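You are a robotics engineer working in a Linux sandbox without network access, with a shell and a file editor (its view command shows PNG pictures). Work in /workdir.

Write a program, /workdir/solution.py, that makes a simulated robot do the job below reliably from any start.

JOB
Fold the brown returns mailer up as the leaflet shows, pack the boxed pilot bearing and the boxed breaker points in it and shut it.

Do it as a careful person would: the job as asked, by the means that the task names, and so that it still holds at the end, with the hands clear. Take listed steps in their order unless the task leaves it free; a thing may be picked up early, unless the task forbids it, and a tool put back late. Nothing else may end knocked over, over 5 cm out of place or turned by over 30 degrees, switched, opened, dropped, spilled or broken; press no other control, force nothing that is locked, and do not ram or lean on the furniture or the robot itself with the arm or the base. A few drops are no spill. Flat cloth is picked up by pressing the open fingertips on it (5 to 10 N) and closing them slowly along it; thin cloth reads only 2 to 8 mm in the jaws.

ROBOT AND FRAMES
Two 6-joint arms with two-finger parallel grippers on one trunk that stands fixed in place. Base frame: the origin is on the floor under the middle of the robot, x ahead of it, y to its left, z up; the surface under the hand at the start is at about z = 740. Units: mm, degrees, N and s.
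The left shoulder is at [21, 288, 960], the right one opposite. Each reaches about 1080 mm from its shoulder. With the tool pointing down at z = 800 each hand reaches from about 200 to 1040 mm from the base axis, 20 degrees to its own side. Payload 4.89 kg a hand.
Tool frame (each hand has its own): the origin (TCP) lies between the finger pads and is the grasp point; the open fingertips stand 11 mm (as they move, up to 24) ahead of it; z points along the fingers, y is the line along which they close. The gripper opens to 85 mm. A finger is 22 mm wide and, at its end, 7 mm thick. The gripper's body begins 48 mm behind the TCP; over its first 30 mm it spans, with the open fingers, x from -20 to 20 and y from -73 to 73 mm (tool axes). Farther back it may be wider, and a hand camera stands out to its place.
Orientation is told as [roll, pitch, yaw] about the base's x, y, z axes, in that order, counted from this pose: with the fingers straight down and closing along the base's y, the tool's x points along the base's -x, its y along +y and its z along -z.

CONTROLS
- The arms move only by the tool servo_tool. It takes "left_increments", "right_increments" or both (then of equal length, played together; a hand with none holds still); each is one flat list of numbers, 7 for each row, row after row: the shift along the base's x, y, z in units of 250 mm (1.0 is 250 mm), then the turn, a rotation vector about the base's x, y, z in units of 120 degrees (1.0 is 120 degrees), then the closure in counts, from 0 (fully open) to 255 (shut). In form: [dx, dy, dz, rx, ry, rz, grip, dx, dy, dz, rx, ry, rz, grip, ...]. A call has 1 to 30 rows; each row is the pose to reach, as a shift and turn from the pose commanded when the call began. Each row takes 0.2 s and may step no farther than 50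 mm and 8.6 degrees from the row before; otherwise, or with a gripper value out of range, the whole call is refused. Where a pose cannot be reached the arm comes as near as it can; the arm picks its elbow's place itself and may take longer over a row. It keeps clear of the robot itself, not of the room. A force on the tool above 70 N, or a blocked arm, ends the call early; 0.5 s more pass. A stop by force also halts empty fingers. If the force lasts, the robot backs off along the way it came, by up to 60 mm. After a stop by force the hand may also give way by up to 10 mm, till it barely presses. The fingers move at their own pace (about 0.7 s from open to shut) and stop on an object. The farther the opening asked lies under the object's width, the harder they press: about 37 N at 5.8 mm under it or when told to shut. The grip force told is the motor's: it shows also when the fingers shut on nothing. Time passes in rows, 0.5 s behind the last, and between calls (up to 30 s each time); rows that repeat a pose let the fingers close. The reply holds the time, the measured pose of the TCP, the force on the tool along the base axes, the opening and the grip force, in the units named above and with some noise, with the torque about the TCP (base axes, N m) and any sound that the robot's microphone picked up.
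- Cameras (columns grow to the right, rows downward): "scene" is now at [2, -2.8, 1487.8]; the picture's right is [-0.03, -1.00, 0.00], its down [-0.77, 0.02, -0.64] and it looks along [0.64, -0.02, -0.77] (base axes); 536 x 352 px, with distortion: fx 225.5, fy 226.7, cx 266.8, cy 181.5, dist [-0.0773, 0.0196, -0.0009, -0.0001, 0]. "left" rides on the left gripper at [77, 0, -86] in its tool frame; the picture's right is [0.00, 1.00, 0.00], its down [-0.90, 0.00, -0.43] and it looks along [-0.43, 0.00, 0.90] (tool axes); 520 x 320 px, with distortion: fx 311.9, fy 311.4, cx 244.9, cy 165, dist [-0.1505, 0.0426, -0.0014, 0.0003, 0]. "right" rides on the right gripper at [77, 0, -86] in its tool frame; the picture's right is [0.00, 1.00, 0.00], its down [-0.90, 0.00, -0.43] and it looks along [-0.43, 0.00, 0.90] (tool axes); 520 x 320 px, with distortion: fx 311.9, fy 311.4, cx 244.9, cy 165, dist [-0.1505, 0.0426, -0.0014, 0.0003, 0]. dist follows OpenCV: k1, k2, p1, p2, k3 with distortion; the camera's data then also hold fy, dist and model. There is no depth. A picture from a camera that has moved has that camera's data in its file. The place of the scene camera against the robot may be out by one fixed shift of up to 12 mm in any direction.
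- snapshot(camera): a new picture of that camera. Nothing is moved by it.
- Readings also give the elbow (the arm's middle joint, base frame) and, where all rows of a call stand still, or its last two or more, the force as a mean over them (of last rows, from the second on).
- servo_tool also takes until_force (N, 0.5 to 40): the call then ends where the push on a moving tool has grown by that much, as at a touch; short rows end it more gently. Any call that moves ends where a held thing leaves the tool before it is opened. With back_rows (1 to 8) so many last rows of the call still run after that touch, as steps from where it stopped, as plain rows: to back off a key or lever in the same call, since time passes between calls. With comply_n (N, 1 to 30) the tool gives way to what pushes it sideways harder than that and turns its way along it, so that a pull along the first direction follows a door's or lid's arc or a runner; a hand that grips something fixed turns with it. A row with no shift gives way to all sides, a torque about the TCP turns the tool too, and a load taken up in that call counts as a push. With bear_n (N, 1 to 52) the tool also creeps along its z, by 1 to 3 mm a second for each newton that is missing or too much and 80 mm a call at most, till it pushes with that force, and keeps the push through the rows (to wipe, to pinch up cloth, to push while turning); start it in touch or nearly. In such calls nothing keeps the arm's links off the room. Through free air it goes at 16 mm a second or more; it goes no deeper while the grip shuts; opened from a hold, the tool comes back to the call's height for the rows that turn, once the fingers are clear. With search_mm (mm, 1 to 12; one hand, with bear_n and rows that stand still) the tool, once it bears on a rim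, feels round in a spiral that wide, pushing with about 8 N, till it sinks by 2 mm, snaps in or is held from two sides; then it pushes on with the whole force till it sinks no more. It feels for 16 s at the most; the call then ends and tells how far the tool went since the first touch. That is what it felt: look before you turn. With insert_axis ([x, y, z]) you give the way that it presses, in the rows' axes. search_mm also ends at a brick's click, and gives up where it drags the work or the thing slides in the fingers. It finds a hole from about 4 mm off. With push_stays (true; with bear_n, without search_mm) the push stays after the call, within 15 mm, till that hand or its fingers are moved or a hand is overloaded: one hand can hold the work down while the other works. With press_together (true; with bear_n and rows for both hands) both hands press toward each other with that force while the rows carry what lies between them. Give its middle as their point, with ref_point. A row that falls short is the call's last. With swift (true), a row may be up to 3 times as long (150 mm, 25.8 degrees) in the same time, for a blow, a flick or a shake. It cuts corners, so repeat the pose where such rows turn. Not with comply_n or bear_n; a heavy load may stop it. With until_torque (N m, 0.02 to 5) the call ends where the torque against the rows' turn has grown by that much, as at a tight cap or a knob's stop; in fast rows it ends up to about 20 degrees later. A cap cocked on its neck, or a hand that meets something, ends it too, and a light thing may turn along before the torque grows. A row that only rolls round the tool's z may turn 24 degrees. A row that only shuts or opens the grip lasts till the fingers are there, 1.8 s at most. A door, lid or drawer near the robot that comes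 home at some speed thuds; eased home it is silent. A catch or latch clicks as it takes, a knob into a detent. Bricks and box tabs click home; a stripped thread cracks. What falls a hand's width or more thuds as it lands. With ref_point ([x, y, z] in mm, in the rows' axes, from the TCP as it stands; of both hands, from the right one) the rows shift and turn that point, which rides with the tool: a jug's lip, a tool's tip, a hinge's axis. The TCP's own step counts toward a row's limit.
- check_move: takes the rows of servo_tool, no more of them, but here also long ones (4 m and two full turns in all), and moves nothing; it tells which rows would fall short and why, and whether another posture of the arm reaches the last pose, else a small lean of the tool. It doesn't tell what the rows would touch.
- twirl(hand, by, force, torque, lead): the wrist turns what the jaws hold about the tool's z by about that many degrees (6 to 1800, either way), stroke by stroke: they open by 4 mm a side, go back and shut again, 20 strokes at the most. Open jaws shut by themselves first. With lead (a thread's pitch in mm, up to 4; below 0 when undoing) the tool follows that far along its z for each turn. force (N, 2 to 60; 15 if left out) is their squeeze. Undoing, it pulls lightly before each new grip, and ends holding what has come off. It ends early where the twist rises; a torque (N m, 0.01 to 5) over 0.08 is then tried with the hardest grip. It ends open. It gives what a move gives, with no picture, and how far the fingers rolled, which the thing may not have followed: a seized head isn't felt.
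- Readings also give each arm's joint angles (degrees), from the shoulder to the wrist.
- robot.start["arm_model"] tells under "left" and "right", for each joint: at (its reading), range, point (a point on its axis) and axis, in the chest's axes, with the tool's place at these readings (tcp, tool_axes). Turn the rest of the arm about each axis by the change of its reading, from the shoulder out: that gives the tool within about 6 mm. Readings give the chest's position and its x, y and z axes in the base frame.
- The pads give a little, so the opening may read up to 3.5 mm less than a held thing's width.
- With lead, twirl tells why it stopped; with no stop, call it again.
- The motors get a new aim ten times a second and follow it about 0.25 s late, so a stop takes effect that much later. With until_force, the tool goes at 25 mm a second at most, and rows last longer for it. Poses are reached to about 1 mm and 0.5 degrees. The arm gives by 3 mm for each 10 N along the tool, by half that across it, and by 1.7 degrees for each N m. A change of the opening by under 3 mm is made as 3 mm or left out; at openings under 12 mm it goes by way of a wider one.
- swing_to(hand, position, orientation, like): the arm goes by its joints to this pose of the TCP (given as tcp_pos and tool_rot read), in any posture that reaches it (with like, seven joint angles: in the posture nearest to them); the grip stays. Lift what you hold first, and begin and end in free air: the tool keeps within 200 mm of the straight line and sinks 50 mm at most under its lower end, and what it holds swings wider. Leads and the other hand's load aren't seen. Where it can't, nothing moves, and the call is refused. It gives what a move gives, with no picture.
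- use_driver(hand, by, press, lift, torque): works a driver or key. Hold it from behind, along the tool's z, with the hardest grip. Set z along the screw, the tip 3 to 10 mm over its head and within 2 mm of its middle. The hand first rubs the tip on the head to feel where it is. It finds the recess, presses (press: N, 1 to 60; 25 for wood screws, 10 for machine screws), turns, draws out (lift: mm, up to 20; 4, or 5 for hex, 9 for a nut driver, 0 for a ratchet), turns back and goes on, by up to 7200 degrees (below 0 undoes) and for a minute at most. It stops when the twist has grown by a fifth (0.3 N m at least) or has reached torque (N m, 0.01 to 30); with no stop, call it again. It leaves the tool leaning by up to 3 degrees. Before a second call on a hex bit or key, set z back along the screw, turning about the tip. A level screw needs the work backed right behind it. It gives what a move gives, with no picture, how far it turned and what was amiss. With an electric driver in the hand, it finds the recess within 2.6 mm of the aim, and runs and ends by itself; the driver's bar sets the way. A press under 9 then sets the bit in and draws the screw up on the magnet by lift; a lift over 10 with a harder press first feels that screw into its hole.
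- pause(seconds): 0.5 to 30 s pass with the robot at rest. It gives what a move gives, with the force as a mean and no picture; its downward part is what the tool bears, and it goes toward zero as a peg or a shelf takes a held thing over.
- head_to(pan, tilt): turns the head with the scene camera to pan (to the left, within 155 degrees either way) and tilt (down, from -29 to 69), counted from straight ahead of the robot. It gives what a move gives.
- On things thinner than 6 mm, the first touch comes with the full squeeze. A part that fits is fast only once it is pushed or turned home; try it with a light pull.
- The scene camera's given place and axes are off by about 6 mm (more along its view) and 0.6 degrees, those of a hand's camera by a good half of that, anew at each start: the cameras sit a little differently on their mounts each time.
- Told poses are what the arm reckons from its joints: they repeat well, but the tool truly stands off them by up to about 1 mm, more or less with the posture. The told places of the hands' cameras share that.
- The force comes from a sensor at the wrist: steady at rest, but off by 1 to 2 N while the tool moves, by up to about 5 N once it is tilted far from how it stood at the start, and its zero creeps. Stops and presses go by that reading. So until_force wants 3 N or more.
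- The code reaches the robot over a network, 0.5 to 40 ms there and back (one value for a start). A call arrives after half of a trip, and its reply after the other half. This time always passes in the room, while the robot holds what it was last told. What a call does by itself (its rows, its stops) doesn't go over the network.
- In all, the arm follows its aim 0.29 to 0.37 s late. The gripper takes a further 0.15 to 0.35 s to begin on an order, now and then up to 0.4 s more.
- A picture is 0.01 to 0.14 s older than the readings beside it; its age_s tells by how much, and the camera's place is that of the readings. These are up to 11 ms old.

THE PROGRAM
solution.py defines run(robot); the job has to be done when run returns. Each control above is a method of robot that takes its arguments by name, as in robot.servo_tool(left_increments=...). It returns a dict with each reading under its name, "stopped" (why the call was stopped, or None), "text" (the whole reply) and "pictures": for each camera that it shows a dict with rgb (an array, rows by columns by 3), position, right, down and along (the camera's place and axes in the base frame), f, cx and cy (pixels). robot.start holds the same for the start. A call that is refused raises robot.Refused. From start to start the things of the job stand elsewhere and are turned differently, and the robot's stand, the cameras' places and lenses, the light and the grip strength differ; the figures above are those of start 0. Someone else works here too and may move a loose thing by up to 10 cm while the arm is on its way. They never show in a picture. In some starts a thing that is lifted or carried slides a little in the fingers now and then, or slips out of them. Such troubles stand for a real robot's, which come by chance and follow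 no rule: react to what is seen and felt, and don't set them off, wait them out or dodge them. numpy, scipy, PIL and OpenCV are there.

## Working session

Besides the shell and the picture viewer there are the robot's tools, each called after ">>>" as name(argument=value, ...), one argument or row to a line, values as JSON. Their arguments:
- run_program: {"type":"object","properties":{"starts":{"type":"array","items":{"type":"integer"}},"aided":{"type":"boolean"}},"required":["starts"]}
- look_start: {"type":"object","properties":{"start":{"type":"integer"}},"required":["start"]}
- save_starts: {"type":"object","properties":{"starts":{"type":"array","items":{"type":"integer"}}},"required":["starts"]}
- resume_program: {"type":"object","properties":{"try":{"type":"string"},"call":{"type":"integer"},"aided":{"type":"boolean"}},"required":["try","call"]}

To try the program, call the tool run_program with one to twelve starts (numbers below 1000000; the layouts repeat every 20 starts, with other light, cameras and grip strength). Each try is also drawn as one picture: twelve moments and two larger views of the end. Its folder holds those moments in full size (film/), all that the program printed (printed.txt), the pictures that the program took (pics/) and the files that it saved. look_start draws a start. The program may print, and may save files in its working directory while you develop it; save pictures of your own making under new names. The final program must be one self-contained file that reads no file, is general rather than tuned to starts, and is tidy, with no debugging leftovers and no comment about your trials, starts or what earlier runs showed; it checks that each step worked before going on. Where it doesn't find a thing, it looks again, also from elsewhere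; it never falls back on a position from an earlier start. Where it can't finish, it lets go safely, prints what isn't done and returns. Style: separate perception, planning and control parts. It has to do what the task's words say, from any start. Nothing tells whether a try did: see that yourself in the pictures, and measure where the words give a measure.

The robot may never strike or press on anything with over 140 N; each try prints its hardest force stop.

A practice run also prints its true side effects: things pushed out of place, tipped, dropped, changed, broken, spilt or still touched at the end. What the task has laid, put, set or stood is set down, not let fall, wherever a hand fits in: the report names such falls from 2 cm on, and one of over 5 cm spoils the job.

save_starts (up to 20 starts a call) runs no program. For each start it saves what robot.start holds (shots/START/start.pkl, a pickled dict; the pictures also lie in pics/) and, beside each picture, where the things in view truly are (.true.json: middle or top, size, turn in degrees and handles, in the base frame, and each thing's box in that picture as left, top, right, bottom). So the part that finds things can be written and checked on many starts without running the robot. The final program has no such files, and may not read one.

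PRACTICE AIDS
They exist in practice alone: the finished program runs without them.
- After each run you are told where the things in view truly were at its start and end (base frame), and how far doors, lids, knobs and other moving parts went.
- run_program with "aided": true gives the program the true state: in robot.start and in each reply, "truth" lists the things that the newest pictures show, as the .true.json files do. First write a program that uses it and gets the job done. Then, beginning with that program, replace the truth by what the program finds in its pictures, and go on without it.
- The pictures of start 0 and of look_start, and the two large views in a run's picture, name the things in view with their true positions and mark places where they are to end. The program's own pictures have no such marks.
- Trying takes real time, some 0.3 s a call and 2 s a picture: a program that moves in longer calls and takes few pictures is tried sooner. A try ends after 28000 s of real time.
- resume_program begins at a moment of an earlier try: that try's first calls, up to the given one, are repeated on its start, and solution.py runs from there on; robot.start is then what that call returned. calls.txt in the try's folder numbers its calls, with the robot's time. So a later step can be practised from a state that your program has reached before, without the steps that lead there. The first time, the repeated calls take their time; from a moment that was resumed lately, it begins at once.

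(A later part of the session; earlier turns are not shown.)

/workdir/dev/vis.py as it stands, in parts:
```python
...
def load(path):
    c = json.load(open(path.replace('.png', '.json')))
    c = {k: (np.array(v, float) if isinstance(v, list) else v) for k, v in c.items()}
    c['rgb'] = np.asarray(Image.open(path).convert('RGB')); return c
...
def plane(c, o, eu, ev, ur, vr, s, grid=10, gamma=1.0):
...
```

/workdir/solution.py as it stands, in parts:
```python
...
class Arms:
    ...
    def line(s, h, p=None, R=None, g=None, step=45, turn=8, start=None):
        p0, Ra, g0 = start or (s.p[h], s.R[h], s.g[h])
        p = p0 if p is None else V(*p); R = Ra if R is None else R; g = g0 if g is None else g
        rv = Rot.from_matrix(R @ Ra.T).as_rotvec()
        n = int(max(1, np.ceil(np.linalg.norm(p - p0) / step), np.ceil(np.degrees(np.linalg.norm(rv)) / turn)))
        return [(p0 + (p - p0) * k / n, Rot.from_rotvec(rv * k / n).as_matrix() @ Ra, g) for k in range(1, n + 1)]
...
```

```bash
cd /workdir; ls runs/014_start0 runs/010_start0; cat runs/010_start0/log.txt | head -40; ls runs/*/solution* 2>/dev/null; python3 -c "import matplotlib; print(matplotlib.__version__)"; python3 - <<'E'
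import pickle
for i in (0,1,5,9,14):
    s=pickle.load(open('shots/%d/start.pkl'%i,'rb'))
    print(i,s['left_tcp_pos'],s['right_tcp_pos'],s['left_tool_rot'],s['chest position'],s['head pan, tilt'],s['pictures']['scene']['position'], s['pictures']['scene']['rgb'].shape, s['pictures']['left']['rgb'].shape, s['pictures']['left']['f'])
print(s['text'])
E
```

```text
runs/010_start0:
calls.txt
film
film.png
log.txt
pics
printed.txt
solution.py

runs/014_start0:
calls.txt
film
film.png
log.txt
printed.txt
solution.py
above t=4.4  l [613.1, -43.9, 771.1] F[-0.7, -0.3, 0.3] r [431.3, -174.7, 890.1] F[0.0, -1.2, 0.3]  | [596.0, -83.0, 741.0] -93.0 tilt 0 
press t=6.8  l [613.8, -44.2, 765.7] F[-4.3, 0.9, 24.7] r [430.5, -174.4, 890.5] F[-0.2, -1.2, 0.3]  | [596.0, -83.0, 741.0] -93.0 tilt 0 
free t=8.9  r [504.6, -103.7, 782.2] F[-0.4, -0.2, 0.2]  | [596.0, -83.0, 741.0] -93.0 tilt 0 
       [0.04, -0.06, 0.01] [-4.4, 0.8, 25.0] [0.0, 0.1, -3.0]
down t=10.6  r [504.4, -103.6, 766.6] F[-2.2, -0.5, 4.0]  | [596.0, -83.0, 741.0] -93.0 tilt 0 
       [0.06, -0.09, 0.01] [-4.1, 0.8, 24.7] [0.0, 0.1, -3.0]
slide t=12.7  r [504.9, -97.2, 766.6] F[0.2, -2.6, 4.2]  | [596.0, -83.0, 741.0] -93.0 tilt 0 
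       [0.02, 0.04, 0.0] [-4.0, 0.7, 24.8] [-0.1, 0.0, -2.9]
slide t=14.6  r [505.3, -91.8, 766.4] F[-0.2, -3.5, 4.0]  | [596.0, -83.0, 741.0] -93.0 tilt 0 
       [0.09, -0.05, 0.0] [-4.0, 1.0, 24.7] [-0.1, 0.0, -3.0]
slide t=17.3  r [504.6, -102.6, 766.5] F[0.1, 2.4, 4.4]  | [596.0, -83.0, 741.0] -93.0 tilt 0 
       [0.08, -0.04, 0.01] [-4.0, 0.6, 24.8] [0.2, 0.1, -3.0]
up t=19.2  r [505.1, -103.7, 790.6] F[-0.1, -0.1, -0.2]  | [596.0, -83.0, 741.0] -93.0 tilt 0 
       [0.02, -0.01, 0.0] [-4.3, 0.9, 24.8] [0.0, 0.1, -3.0]
table t=20.9  r [454.9, -100.7, 790.7] F[0.1, -0.3, 0.0]  | [596.0, -83.0, 741.0] -93.0 tilt 0 
       [0.06, 0.01, 0.0] [-3.9, 0.6, 25.1] [0.0, 0.1, -3.0]
down t=22.8  r [454.6, -100.7, 763.8] F[-0.8, -1.1, 4.1]  | [596.0, -83.0, 741.0] -93.0 tilt 0 
       [0.01, -0.02, 0.0] [-3.9, 0.8, 24.8] [0.0, 0.1, -3.0]
slide t=25.1  r [454.9, -94.0, 763.9] F[0.2, -3.8, 6.3]  | [596.0, -83.0, 741.0] -93.0 tilt 0 
       [-0.02, 0.01, 0.0] [-3.7, 1.0, 25.0] [-0.2, 0.0, -3.1]
slide t=27.2  r [455.4, -85.3, 763.7] F[-0.5, -3.9, 5.8]  | [596.0, -83.0, 741.0] -93.0 tilt 0 
       [-0.01, -0.08, 0.0] [-4.0, 0.9, 25.0] [-0.1, 0.1, -3.0]
up t=29.5  r [394.7, -97.7, 840.1] F[-0.1, 0.1, 0.1]  | [596.0, -83.0, 741.0] -93.0 tilt 0 
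       [-0.02, -0.01, 0.0] [-3.9, 1.1, 25.1] [0.0, 0.1, -3.0]
drag t=32.6  l [504.3, -37.4, 765.5] F[8.9, -0.5, 21.6] r [395.0, -97.7, 840.0] F[-0.1, -0.1, -0.1] Lout=0.7 | [526.0, -83.0, 741.0] -89.0 tilt 0 
pre t=34.8  r [364.8, -125.7, 791.1] F[-0.2, 0.4, 1.4] Lout=0.7 | [525.0, -83.0, 741.0] -89.0 tilt 0 
       [-0.06, 0.08, -0.05] [8.2, -0.2, 22.1] [0.0, -29.8, 1.0]
pre t=36.6  r [374.9, -125.6, 736.3] F[-1.2, 0.2, 2.1] Lout=0.7 | [525.0, -83.0, 741.0] -89.0 tilt 0 
       [-0.04, 0.0, -0.03] [8.0, 1.5, 22.9] [0.0, -29.8, 1.0]
under t=38.8  r [398.8, -126.3, 747.2] F[-17.4, -3.6, -0.9] F=3.6 | [526.0, -83.0, 741.0] -89.0 tilt 0 
       [-0.06, 0.35, -0.13] [8.2, 2.3, 22.4] [-0.2, -28.8, 1.0]
a10 t=42.5  r [401.5, -126.0, 763.4] F[-9.1, -3.0, -0.1] F=18.2 | [527.0, -83.0, 741.0] -88.0 tilt 0 
hold t=44.0  r [401.6, -126.0, 763.5] F[-9.0, -3.1, 0.0] F=18.3 | [527.0, -83.0, 741.0] -88.0 tilt 0 
back t=47.1  r [401.3, -125.2, 756.7] F[-12.6, -1.1, 22.5] F=14 | [527.0, -83.0, 741.0] -88.0 tilt 0 
rest t=49.6  r [401.3, -125.2, 756.7] F[-12.9, -1.2, 21.9] F=14 | [527.0, -83.0, 741.0] -88.0 tilt 0 
a20 t=53.3  r [405.7, -125.3, 771.9] F[-3.4, 0.6, -1.6] F=27.7 | [526.0, -83.0, 741.0] -88.0 tilt 0 
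hold t=54.9  r [405.8, -125.3, 772.0] F[-3.1, 0.1, -1.0] F=27.9 | [526.0, -83.0, 741.0] -88.0 tilt 0 
back t=58.0  r [403.3, -125.7, 757.6] F[-7.4, -2.1, 23.9] F=17.3 | [526.0, -83.0, 741.0] -88.0 tilt 0 
rest t=60.5  r [403.2, -125.7, 757.6] F[-7.8, -2.2, 23.7] F=17.3 | [526.0, -83.0, 741.0] -88.0 tilt 0 
a30 t=64.2  r [409.1, -125.0, 780.0] F[-3.0, 0.5, -1.9] F=35.3 | [526.0, -83.0, 741.0] -88.0 tilt 0 
runs/002_start0/solution.py
runs/003_start0/solution.py
runs/004_start0/solution.py
runs/005_start0/solution.py
runs/006_start0/solution.py
runs/007_start0/solution.py
runs/008_start0/solution.py
runs/009_start0/solution.py
runs/010_start0/solution.py
runs/011_start0/solution.py
runs/012_start0/solution.py
runs/013_start0/solution.py
runs/014_start0/solution.py
0 [542.9, 139.6, 1048.1] [611.7, -405.8, 1051.6] [0.0, 0.0, 0.0] [-0.1, 0.1, 960.0] [-1.8, 50.4] [   2.    -2.8 1487.8] (352, 536, 3) (320, 520, 3) 311.9
1 [604.8, 233.6, 1020.9] [527.2, -190.2, 1008.8] [0.0, -0.1, 0.0] [0.0, 0.1, 959.8] [4.1, 52.3] [-4.0000e-01  6.0000e+00  1.4849e+03] (352, 536, 3) (320, 520, 3) 311.9
5 [537.1, 160.9, 1078.8] [637.9, -379.8, 1056.4] [0.0, 0.0, 0.0] [-0.0, 0.0, 960.0] [-1.6, 50.3] [   2.1   -2.4 1487.9] (352, 536, 3) (320, 520, 3) 311.9
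9 [656.4, 229.7, 1077.2] [713.0, -288.6, 995.3] [-0.1, 0.1, -0.2] [0.2, 0.2, 960.0] [3.0, 49.7] [   2.7    4.7 1488.9] (352, 536, 3) (320, 520, 3) 311.9
14 [689.1, 303.5, 1025.5] [508.9, -234.8, 1074.4] [0.0, 0.0, 0.0] [0.0, 0.2, 960.1] [4.5, 54.3] [  -3.     6.6 1482.1] (352, 536, 3) (320, 520, 3) 311.9
time_s: 0.0
left_tcp_pos: [689.1, 303.5, 1025.5]
left_tool_rot: [0.0, 0.0, 0.0]
left_wrist_force: [0.0, 0.0, 0.0]
left_torque: [0.0, 0.0, 0.0]
left_grip_width: 85.3
left_grip_force: 0.0
left_joint angles: [-1.6, 19.9, 0.0, 83.7, 103.6, 90.0, -1.6]
left_elbow: [205.1, 417.0, 1359.9]
right_tcp_pos: [508.9, -234.8, 1074.4]
right_tool_rot: [0.1, 0.0, 0.0]
right_wrist_force: [0.0, 0.0, 0.0]
right_torque: [0.0, 0.0, 0.0]
right_grip_width: 85.3
right_grip_force: 0.0
right_joint angles: [6.4, -2.6, 0.0, 102.6, 100.0, 89.9, 6.4]
right_elbow: [40.1, -415.1, 1385.0]
chest position: [0.0, 0.2, 960.1]
chest axes: [[1.0, -0.0002, 0.0], [0.0002, 1.0, 0.0], [0.0, 0.0, 1.0]]
head pan, tilt: [4.5, 54.3]Traceback (most recent call last):
  File "<string>", line 1, in <module>
    import matplotlib; print(matplotlib.__version__)
    ^^^^^^^^^^^^^^^^^
ModuleNotFoundError: No module named 'matplotlib'
```

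View /workdir/pics/all_scene.png

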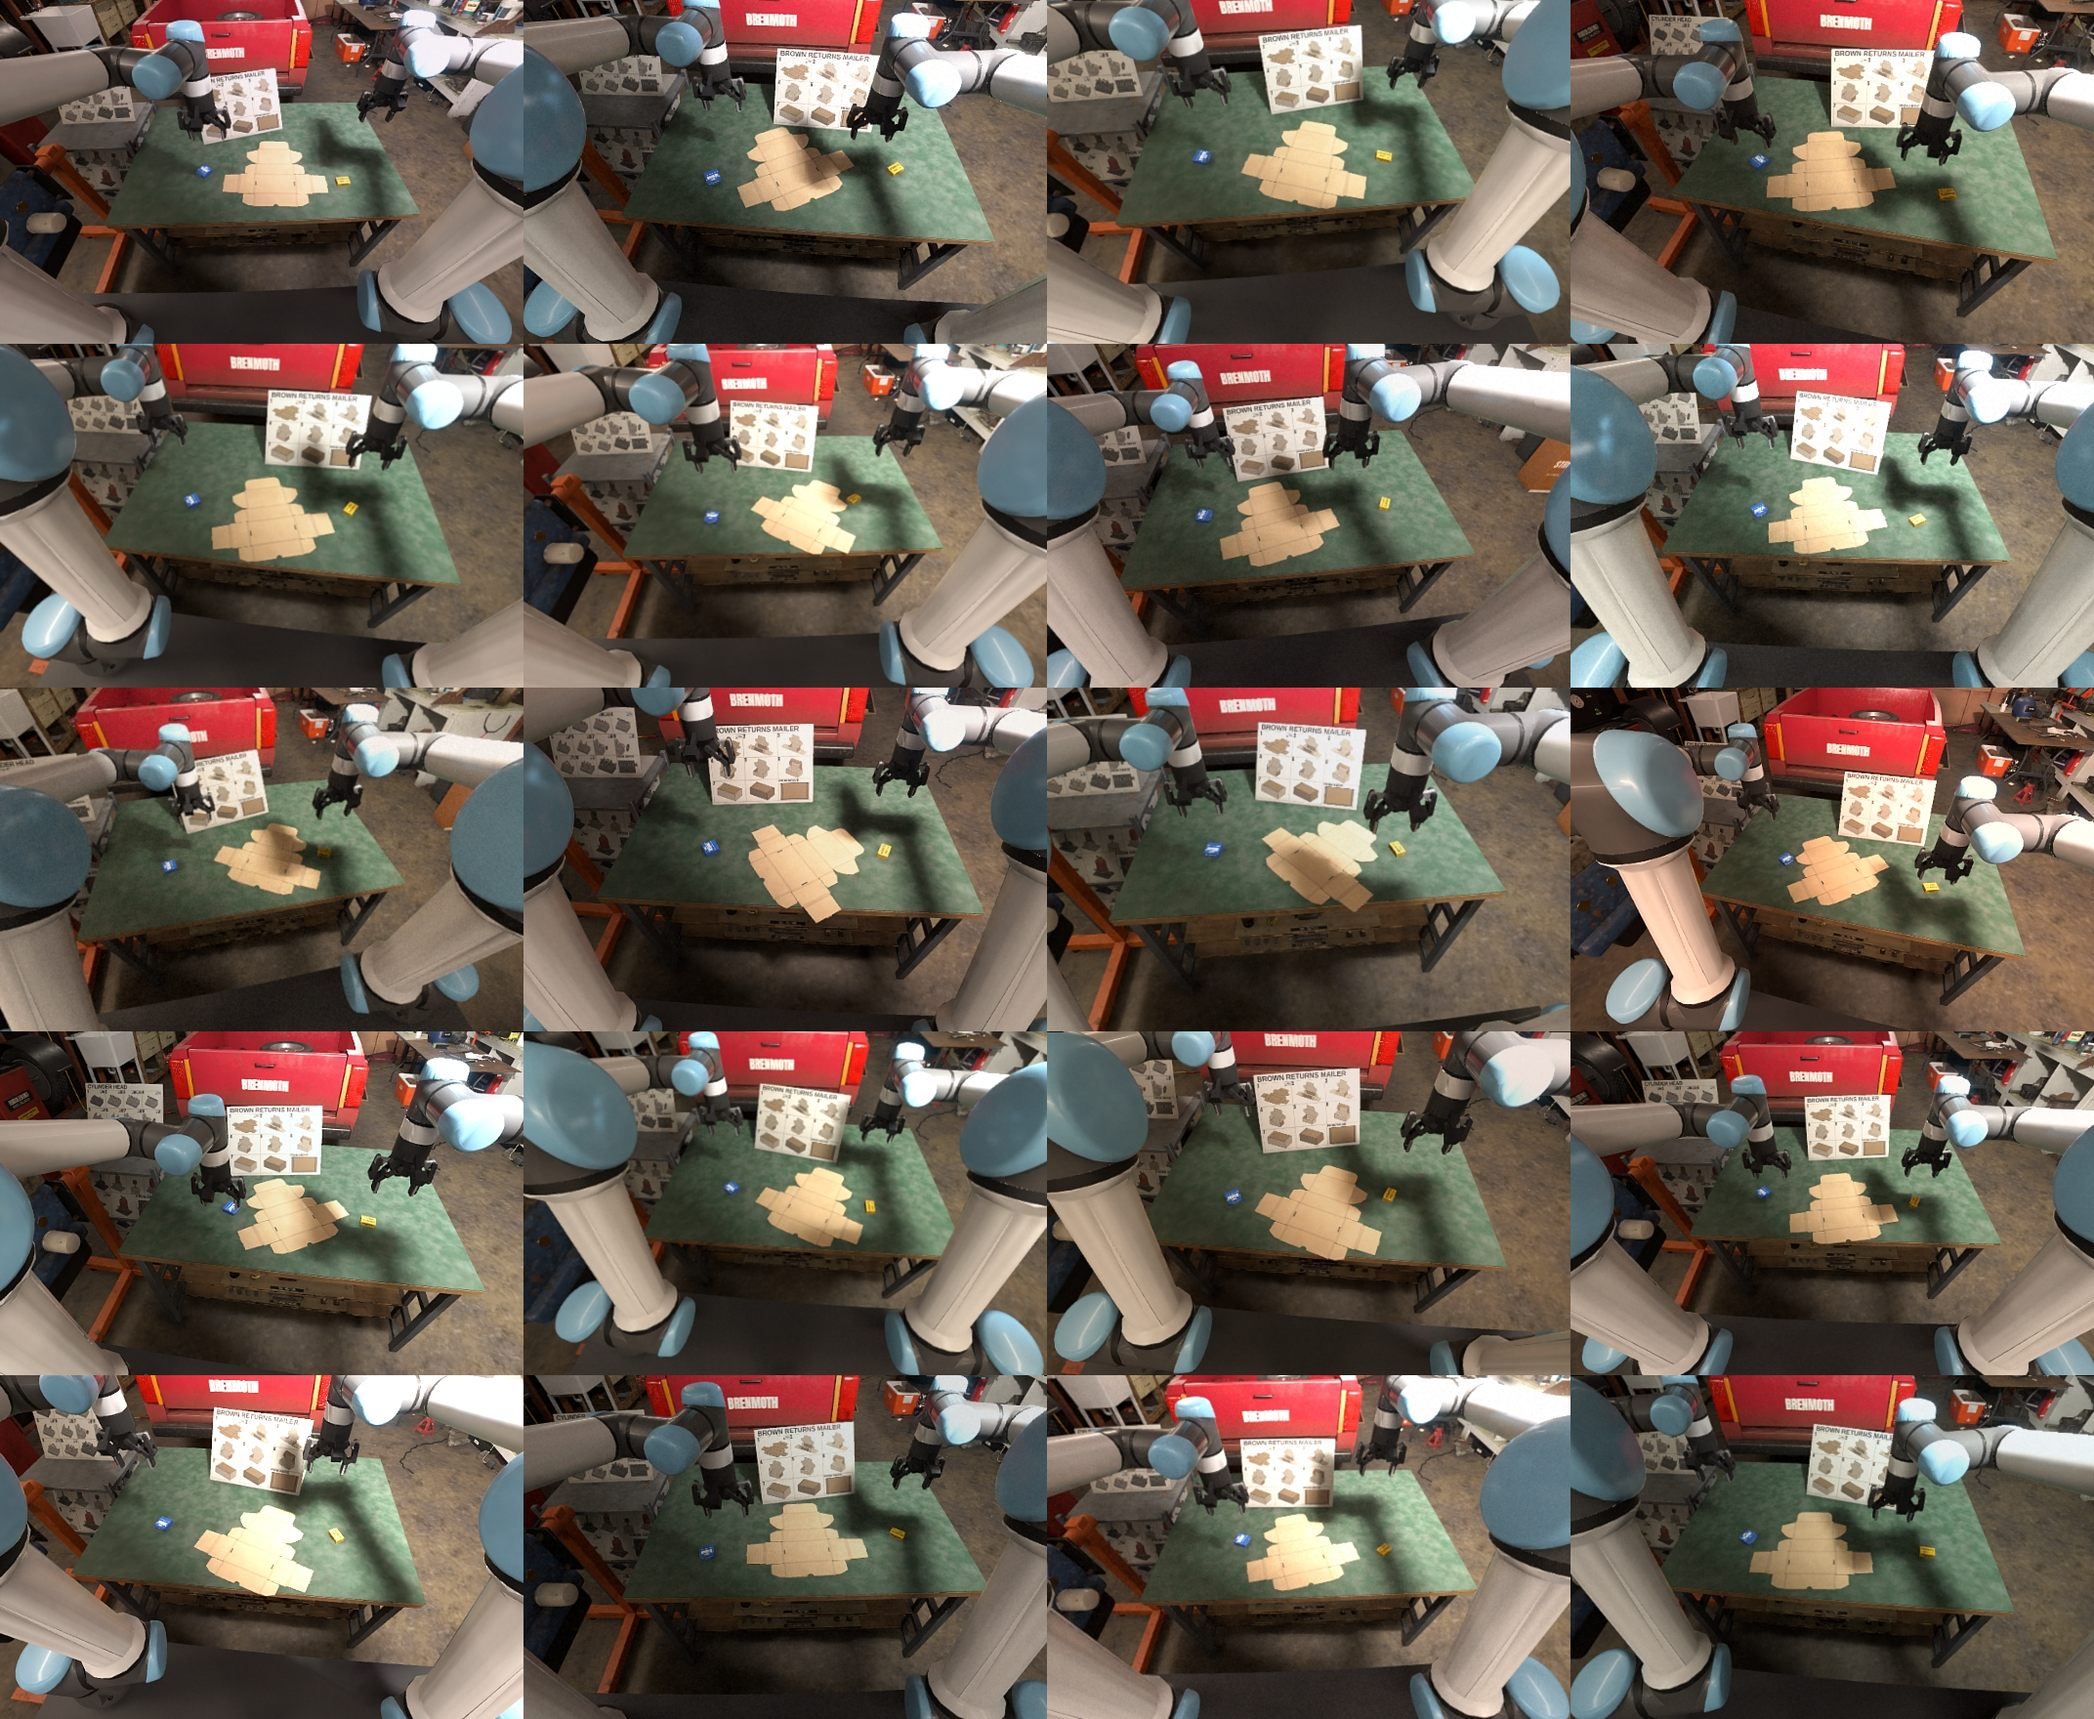

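```bash
cd /workdir; for r in 011 012 013; do echo == $r; sed -n '/^def run/,$p' runs/${r}_start0/solution.py; cut -c1-220 runs/${r}_start0/log.txt | head -14; done; python3 - <<'E'
import sys; sys.path.insert(0,'dev')
from vis import *
ims=[]
for i in range(20):
    c=load('shots/%d/pics/000_scene.png'%i)
    im=plane(c,(0,0,740),(0,-1,0),(-1,0,0),(-700,700),(-1200,-250),0.3,grid=0)
    for x in (400,600,800,1000):
        y=int((1200-x)*0.3); cv2.line(im,(0,y),(419,y),(255,0,0),1)
    cv2.line(im,(210,0),(210,284),(255,0,0),1); cv2.putText(im,str(i),(5,20),0,0.6,(255,255,0),2)
    ims.append(im)
Image.fromarray(np.vstack([np.hstack(ims[k:k+4]) for k in range(0,20,4)])).save('pics/all_top.png')
E
```

```text
== 011
def run(robot):
    A = Arms(robot)
    o, M = true_frame(robot.start)
    W = lambda *p: o + M @ V(*p)
    RL = M @ rpy(0, 25, 0)
    A.play({'left': A.line('left', W(60, 0, 100), RL, 0), 'right': A.line('right', W(-160, -100, 150), M @ R0, 255)})
    A.go('left', W(35, -10, 14) - RL[:, 2] * 11, RL); st(A, 'above')
    A.go('left', W(35, -10, -5) - RL[:, 2] * 11, RL, step=3, until_force=5)
    A.go('left', A.p['left'] - V(0, 0, 14)); st(A, 'press')
    y = -30
    def mv(tag, l, still=2):
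        A.play({'right': l + [l[-1]] * still}); st(A, tag, 'right')
    def attempt(name, Rl, edge, g, lean0, lean1, bite):
        nonlocal o, M
        o, M = true_frame(A.last)
        def pose(a, r, lean, dz=0):
            R = M @ rot((0, 1, 0), -lean) @ Rl
            return W(-51.5 - r * cd(a), y, r * sd(a) + dz) - R @ edge, R, g
        p, R, _ = pose(0, 70, lean0, 25)
        A.go('right', p, R, g)
        mv(name + ' down', A.line('right', pose(0, 68, lean0, 0.0)[0], step=10))
        mv(name + ' bite', A.line('right', pose(0, 63 - bite, lean0, 0.0)[0], step=3))
        for a0, a1 in ((0, 10), (10, 20), (20, 30)):
            mv(name + ' a%d' % a1, [pose(a, 63 - bite, lean0 + (lean1 - lean0) * min(a / 20, 1)) for a in np.linspace(a0, a1, 5)[1:]], 1)
            if not ' F=' in ' ' + angles(A.last): break
        p = A.p['right']
        A.go('right', p + M @ V(-30, 0, 0)); st(A, 'off', 'right')
        a = [t['now'] for t in A.last['truth'] if t['name'].endswith('front wall')][0]
        if a > 1:
            A.go('right', W(-150, y, 80), M @ R0, 255); A.go('right', W(-100, y, 80)); A.go('right', W(-100, y, 27), step=10); A.go('right', W(-100, y, 80)); st(A, 'flattened', 'right')
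        A.go('right', W(-170, y, 80))
    attempt('x', R0, V(-11, 0, 24), 255, 0, 0, 5)
    attempt('xlean', R0, V(-11, 0, 24), 255, 0, 30, 5)
    attempt('y', rpy(0, 0, 90), V(0, -7, 24), 255, 0, 0, 5)
    attempt('ylean', rpy(0, 0, 90), V(0, -7, 24), 255, 0, 30, 5)
    A.last = A.last | robot.snapshot(camera='left')
above t=3.4  l [635.4, -94.9, 764.0] F[0.5, -0.6, -0.9] r [431.1, -174.9, 890.1] F[-0.1, -0.5, -0.3]  | [596.0, -83.0, 741.0] -93.0 tilt 0 
press t=5.9  l [635.2, -95.4, 756.4] F[-9.4, 4.7, 31.0] r [430.3, -174.7, 890.6] F[0.2, -0.7, -0.2]  | [596.0, -83.0, 741.0] -93.0 tilt 0 
x down t=9.1  r [463.7, -106.2, 764.4] F[-0.3, -0.3, 0.2]  | [596.0, -83.0, 741.0] -93.0 tilt 0 
x bite t=11.0  r [470.7, -107.1, 764.1] F[-9.0, -1.4, 0.7]  | [597.0, -83.0, 741.0] -93.0 tilt 0 
x a10 t=12.7  r [471.6, -107.4, 772.9] F[-7.5, -1.3, -1.0] B=1.2 F=5.2 | [598.0, -83.0, 742.0] -93.0 tilt 1 
x a20 t=14.4  r [473.1, -107.4, 782.2] F[-9.2, -0.6, -0.4] B=3.6 F=7.5 Lout=0.6 Rout=0.6 | [598.0, -83.0, 745.0] -93.0 tilt 4 
x a30 t=16.1  r [475.8, -107.2, 792.5] F[-14.5, -0.7, 0.0] B=4.7 F=13.6 Lout=0.8 Rout=0.9 | [599.0, -83.0, 746.0] -93.0 tilt 5 
off t=17.0  r [451.6, -105.5, 793.6] F[0.0, -0.6, -0.1] Lout=0.6 | [599.0, -83.0, 741.0] -93.0 tilt 0 
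xlean down t=20.7  r [466.0, -106.3, 764.2] F[-0.4, -0.1, 0.5] Lout=0.6 | [599.0, -83.0, 741.0] -93.0 tilt 0 
xlean bite t=22.6  r [472.5, -106.7, 764.0] F[-12.5, -1.0, 2.2] Lout=0.6 | [599.0, -83.0, 741.0] -93.0 tilt 0 
xlean a10 t=24.3  r [468.1, -106.6, 769.6] F[-10.2, 0.3, 0.2] B=0.9 F=5.8 Lout=0.6 | [600.0, -84.0, 742.0] -93.0 tilt 1 
xlean a20 t=26.0  r [465.6, -106.7, 775.6] F[-14.3, 1.3, 1.6] B=2.8 F=10.8 Lout=0.6 | [601.0, -84.0, 744.0] -93.0 tilt 3 
xlean a30 t=27.7  r [469.4, -106.9, 784.5] F[-13.2, 0.5, 2.7] B=1.3 F=23.5 Lout=0.6 Rout=0.6 | [601.0, -84.0, 743.0] -93.0 tilt 1 
off t=28.6  r [444.5, -104.9, 784.9] F[-0.6, 0.3, 1.3] F=5.2 Rout=0.6 | [601.0, -84.0, 741.0] -93.0 tilt 0 
== 012
def run(robot):
    A = Arms(robot)
    o, M = true_frame(robot.start)
    W = lambda *p: o + M @ V(*p)
    RL = M @ rpy(0, 25, 0)
    A.play({'left': A.line('left', W(60, 0, 100), RL, 0), 'right': A.line('right', W(-160, -100, 150), M @ rpy(0, 0, 90), 255)})
    A.go('left', W(-5, -10, 14) - RL[:, 2] * 11, RL); st(A, 'above')
    A.go('left', W(-5, -10, -5) - RL[:, 2] * 11, RL, step=3, until_force=5)
    A.go('left', A.p['left'] - V(0, 0, 12)); st(A, 'press')
    y = -30
    def mv(tag, l, still=2):
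        A.play({'right': l + [l[-1]] * still}); st(A, tag, 'right')
    Rl, edge, g, bite = rpy(0, 0, 90), V(0, -7, 24), 255, 4
    def pose(a, r, lean, dz=0):
        R = M @ rot((0, 1, 0), -lean) @ Rl
        return W(-51.5 - r * cd(a), y, r * sd(a) + dz) - R @ edge, R, g
    A.go('right', *pose(0, 70, 0, 25))
    mv('down', A.line('right', pose(0, 68, 0)[0], step=10))
    mv('bite', A.line('right', pose(0, 63 - bite, 0)[0], step=3))
    mv('a40', [pose(a, 63 - bite - a / 10, min(a, 25)) for a in np.linspace(0, 40, 11)[1:]])
    mv('a80', [pose(a, 55 - (a - 40) / 4, 25) for a in np.linspace(40, 80, 7)[1:]])
    mv('off', A.line('right', A.p['right'] + M @ V(-60, 0, 10), step=10))
    A.go('left', W(60, 0, 100)); A.go('left', W(0, 350, 250), M @ R0); st(A, 'free')
    o, M = true_frame(A.last)
    def hold(a, r, g):
        R = M @ rot((0, 1, 0), a - 90) @ Rl
        return W(-51.5 - r * cd(a), y, 1.5 + r * sd(a)), R, g
    a0 = ang(A, 'F')
    mv('pre', A.line('right', *hold(a0, 110, 170)))
    mv('in', A.line('right', *hold(a0, 54, 170), step=10))
    mv('grip', [hold(a0, 54, 255)] * 3)
    for a in (90, 110, 130, 145, 155):
        mv('a%d' % a, [hold(b, 53, 255) for b in np.linspace(a0, a, 16)[1:]], 4); log('   ', A.last['right_torque'], A.last['right_grip_width'])
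        if a == 145:
            A.last = robot.pause(seconds=15); st(A, 'held', 'right'); log('   ', A.last['right_torque'], A.last['right_grip_width'])
        a0 = 0.71 * a - 12
        mv('back', [hold(b, 54, 255) for b in np.linspace(a, a0, 10)[1:]], 4); log('   ', A.last['right_torque'], A.last['right_grip_width'])
        mv('open', [hold(a0, 54, 150)] * 4)
        A.last = robot.pause(seconds=3); st(A, 'rest', 'right')
        a0 = ang(A, 'F')
        mv('grip', [hold(a0, 54, 150)] * 2 + [hold(a0, 54, 255)] * 3)
    mv('open', [hold(a0, 54, 150)] * 4)
    A.last = robot.pause(seconds=30); st(A, 'rest', 'right')
above t=4.2  l [594.5, -92.9, 764.2] F[0.7, -0.8, -0.4] r [430.7, -175.0, 890.0] F[-0.2, -0.3, 0.4]  | [596.0, -83.0, 741.0] -93.0 tilt 0 
press t=6.7  l [595.4, -93.1, 756.5] F[-4.8, 3.0, 26.7] r [430.3, -174.8, 890.3] F[0.1, -0.6, 0.6]  | [596.0, -83.0, 741.0] -93.0 tilt 0 
down t=9.7  r [467.2, -107.0, 764.4] F[-0.8, -0.3, 0.2]  | [596.0, -83.0, 741.0] -93.0 tilt 0 
bite t=11.6  r [475.3, -106.6, 766.0] F[-2.8, -0.3, 4.4]  | [596.0, -83.0, 741.0] -93.0 tilt 0 
a40 t=14.7  r [483.6, -107.9, 794.7] F[-0.9, 0.2, 0.6]  | [596.0, -83.0, 741.0] -93.0 tilt 0 
a80 t=17.0  r [517.9, -109.3, 803.6] F[-0.7, 0.5, 1.1]  | [596.0, -83.0, 741.0] -93.0 tilt 0 
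off t=19.6  r [458.2, -106.2, 813.8] F[-0.7, -0.1, 1.4]  | [596.0, -83.0, 741.0] -93.0 tilt 0 
free t=23.4  l [613.6, 267.6, 989.5] F[0.2, -0.3, 0.3] r [458.7, -106.0, 813.5] F[-1.4, 0.9, 0.9]  | [597.0, -83.0, 742.0] -93.0 tilt 0 
pre t=25.1  r [447.5, -105.7, 780.9] F[-2.0, 0.4, 2.6]  | [597.0, -83.0, 742.0] -93.0 tilt 0 
in t=26.0  r [447.6, -105.7, 780.9] F[-1.8, 0.2, 2.3]  | [597.0, -83.0, 742.0] -93.0 tilt 0 
== 013
def run(robot):
    A = Arms(robot)
    o, M = true_frame(robot.start)
    W = lambda *p: o + M @ V(*p)
    RL = M @ rpy(0, 25, 0)
    A.play({'left': A.line('left', W(60, 0, 100), RL, 0), 'right': A.line('right', W(-160, -100, 150), M @ R0, 255)})
    A.go('left', W(-5, -10, 14) - RL[:, 2] * 11, RL); st(A, 'above')
    A.go('left', W(-5, -10, -5) - RL[:, 2] * 11, RL, step=3, until_force=5)
    A.go('left', A.p['left'] - V(0, 0, 12)); st(A, 'press')
    y = -30
    def mv(tag, l, still=2):
        A.play({'right': l + [l[-1]] * still}); st(A, tag, 'right')
    Rl, edge, g, bite = R0, V(-11, 0, 24), 255, 5
    def pose(a, r, lean, dz=0):
        R = M @ rot((0, 1, 0), -lean) @ Rl
        return W(-51.5 - r * cd(a), y, r * sd(a) + dz) - R @ edge, R, g
    A.go('right', *pose(0, 70, 0, 25))
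    mv('down', A.line('right', pose(0, 68, 0)[0], step=10))
    mv('bite', A.line('right', pose(0, 63 - bite, 0)[0], step=3))
    mv('a40', [pose(a, 63 - bite - a / 10, min(a, 25)) for a in np.linspace(0, 40, 11)[1:]])
    mv('a80', [pose(a, 55 - (a - 40) / 4, 25) for a in np.linspace(40, 80, 7)[1:]])
    mv('off', A.line('right', A.p['right'] + M @ V(-60, 0, 10), step=10))
    A.go('left', W(60, 0, 100)); A.go('left', W(0, 350, 250), M @ R0); st(A, 'free')
    o, M = true_frame(A.last)
    Rl = rpy(0, 0, 90)
    A.go('right', W(-150, y, 120))
    def hold(a, r, g):
        R = M @ rot((0, 1, 0), a - 90) @ Rl
        return W(-51.5 - r * cd(a), y, 1.5 + r * sd(a)), R, g
    a0 = ang(A, 'F')
    mv('pre', A.line('right', *hold(a0, 110, 170)))
    mv('in', A.line('right', *hold(a0, 54, 170), step=10))
    mv('grip', [hold(a0, 54, 255)] * 3)
    for a in (90, 110, 130, 145, 155):
        mv('a%d' % a, [hold(b, 53, 255) for b in np.linspace(a0, a, 16)[1:]], 4); log('   ', A.last['right_torque'], A.last['right_grip_width'])
        if a == 145:
            A.last = robot.pause(seconds=15); st(A, 'held', 'right'); log('   ', A.last['right_torque'], A.last['right_grip_width'])
        a0 = 0.71 * a - 12
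        mv('back', [hold(b, 54, 255) for b in np.linspace(a, a0, 10)[1:]], 4); log('   ', A.last['right_torque'], A.last['right_grip_width'])
        mv('open', [hold(a0, 54, 150)] * 4)
        A.last = robot.pause(seconds=3); st(A, 'rest', 'right')
        a0 = ang(A, 'F')
        mv('grip', [hold(a0, 54, 150)] * 2 + [hold(a0, 54, 255)] * 3)
    mv('open', [hold(a0, 54, 150)] * 4)
    A.last = robot.pause(seconds=30); st(A, 'rest', 'right')
above t=3.6  l [595.0, -92.8, 764.0] F[0.8, -1.0, -0.3] r [430.9, -174.7, 890.1] F[0.2, -0.7, -0.2]  | [596.0, -83.0, 741.0] -93.0 tilt 0 
press t=6.2  l [595.2, -93.1, 756.4] F[-7.9, 4.5, 27.2] r [430.3, -174.5, 890.3] F[-0.1, -0.6, -0.2]  | [596.0, -83.0, 741.0] -93.0 tilt 0 
down t=9.2  r [463.6, -105.9, 764.3] F[-0.1, -0.7, -0.1]  | [596.0, -83.0, 741.0] -93.0 tilt 0 
bite t=11.1  r [470.9, -106.6, 763.8] F[-9.5, -1.8, 1.9]  | [597.0, -83.0, 741.0] -93.0 tilt 0 
a40 t=14.2  r [476.2, -107.4, 794.7] F[-16.3, -2.2, 7.6] F=35.9 | [600.0, -83.0, 741.0] -93.0 tilt 0 
a80 t=16.5  r [512.6, -108.8, 818.6] F[-13.8, -6.2, 40.3] F=77.4 | [600.0, -83.0, 741.0] -93.0 tilt 0 
off t=19.0  r [454.4, -105.9, 811.5] F[-0.4, 0.0, 0.3] F=37.3 | [600.0, -83.0, 741.0] -93.0 tilt 0 
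free t=22.8  l [613.6, 267.3, 989.9] F[0.3, -0.4, -0.1] r [454.8, -105.7, 811.4] F[0.0, 0.7, 1.1] F=37.3 | [601.0, -83.0, 742.0] -93.0 tilt 0 
pre t=27.4  r [460.9, -105.9, 807.9] F[-1.8, 1.0, 2.3] F=37.3 | [601.0, -83.0, 742.0] -93.0 tilt 0 
in t=29.7  r [505.5, -108.5, 774.1] F[-2.0, 1.0, 1.7] F=37.3 | [601.0, -83.0, 742.0] -93.0 tilt 0 
grip t=32.0  r [505.5, -108.5, 774.1] F[-1.9, 0.3, 1.9] F=37 | [601.0, -83.0, 742.0] -93.0 tilt 0 
a90 t=36.5  r [548.8, -109.8, 795.3] F[0.0, 0.0, 1.3] F=89.4 | [602.0, -83.0, 742.0] -93.0 tilt 0 
    [-0.02, -0.15, 0.07] 2.9
back t=39.8  r [514.7, -108.7, 784.9] F[-1.1, 0.3, 1.9] F=51.5 | [601.0, -82.0, 742.0] -93.0 tilt 0 
```

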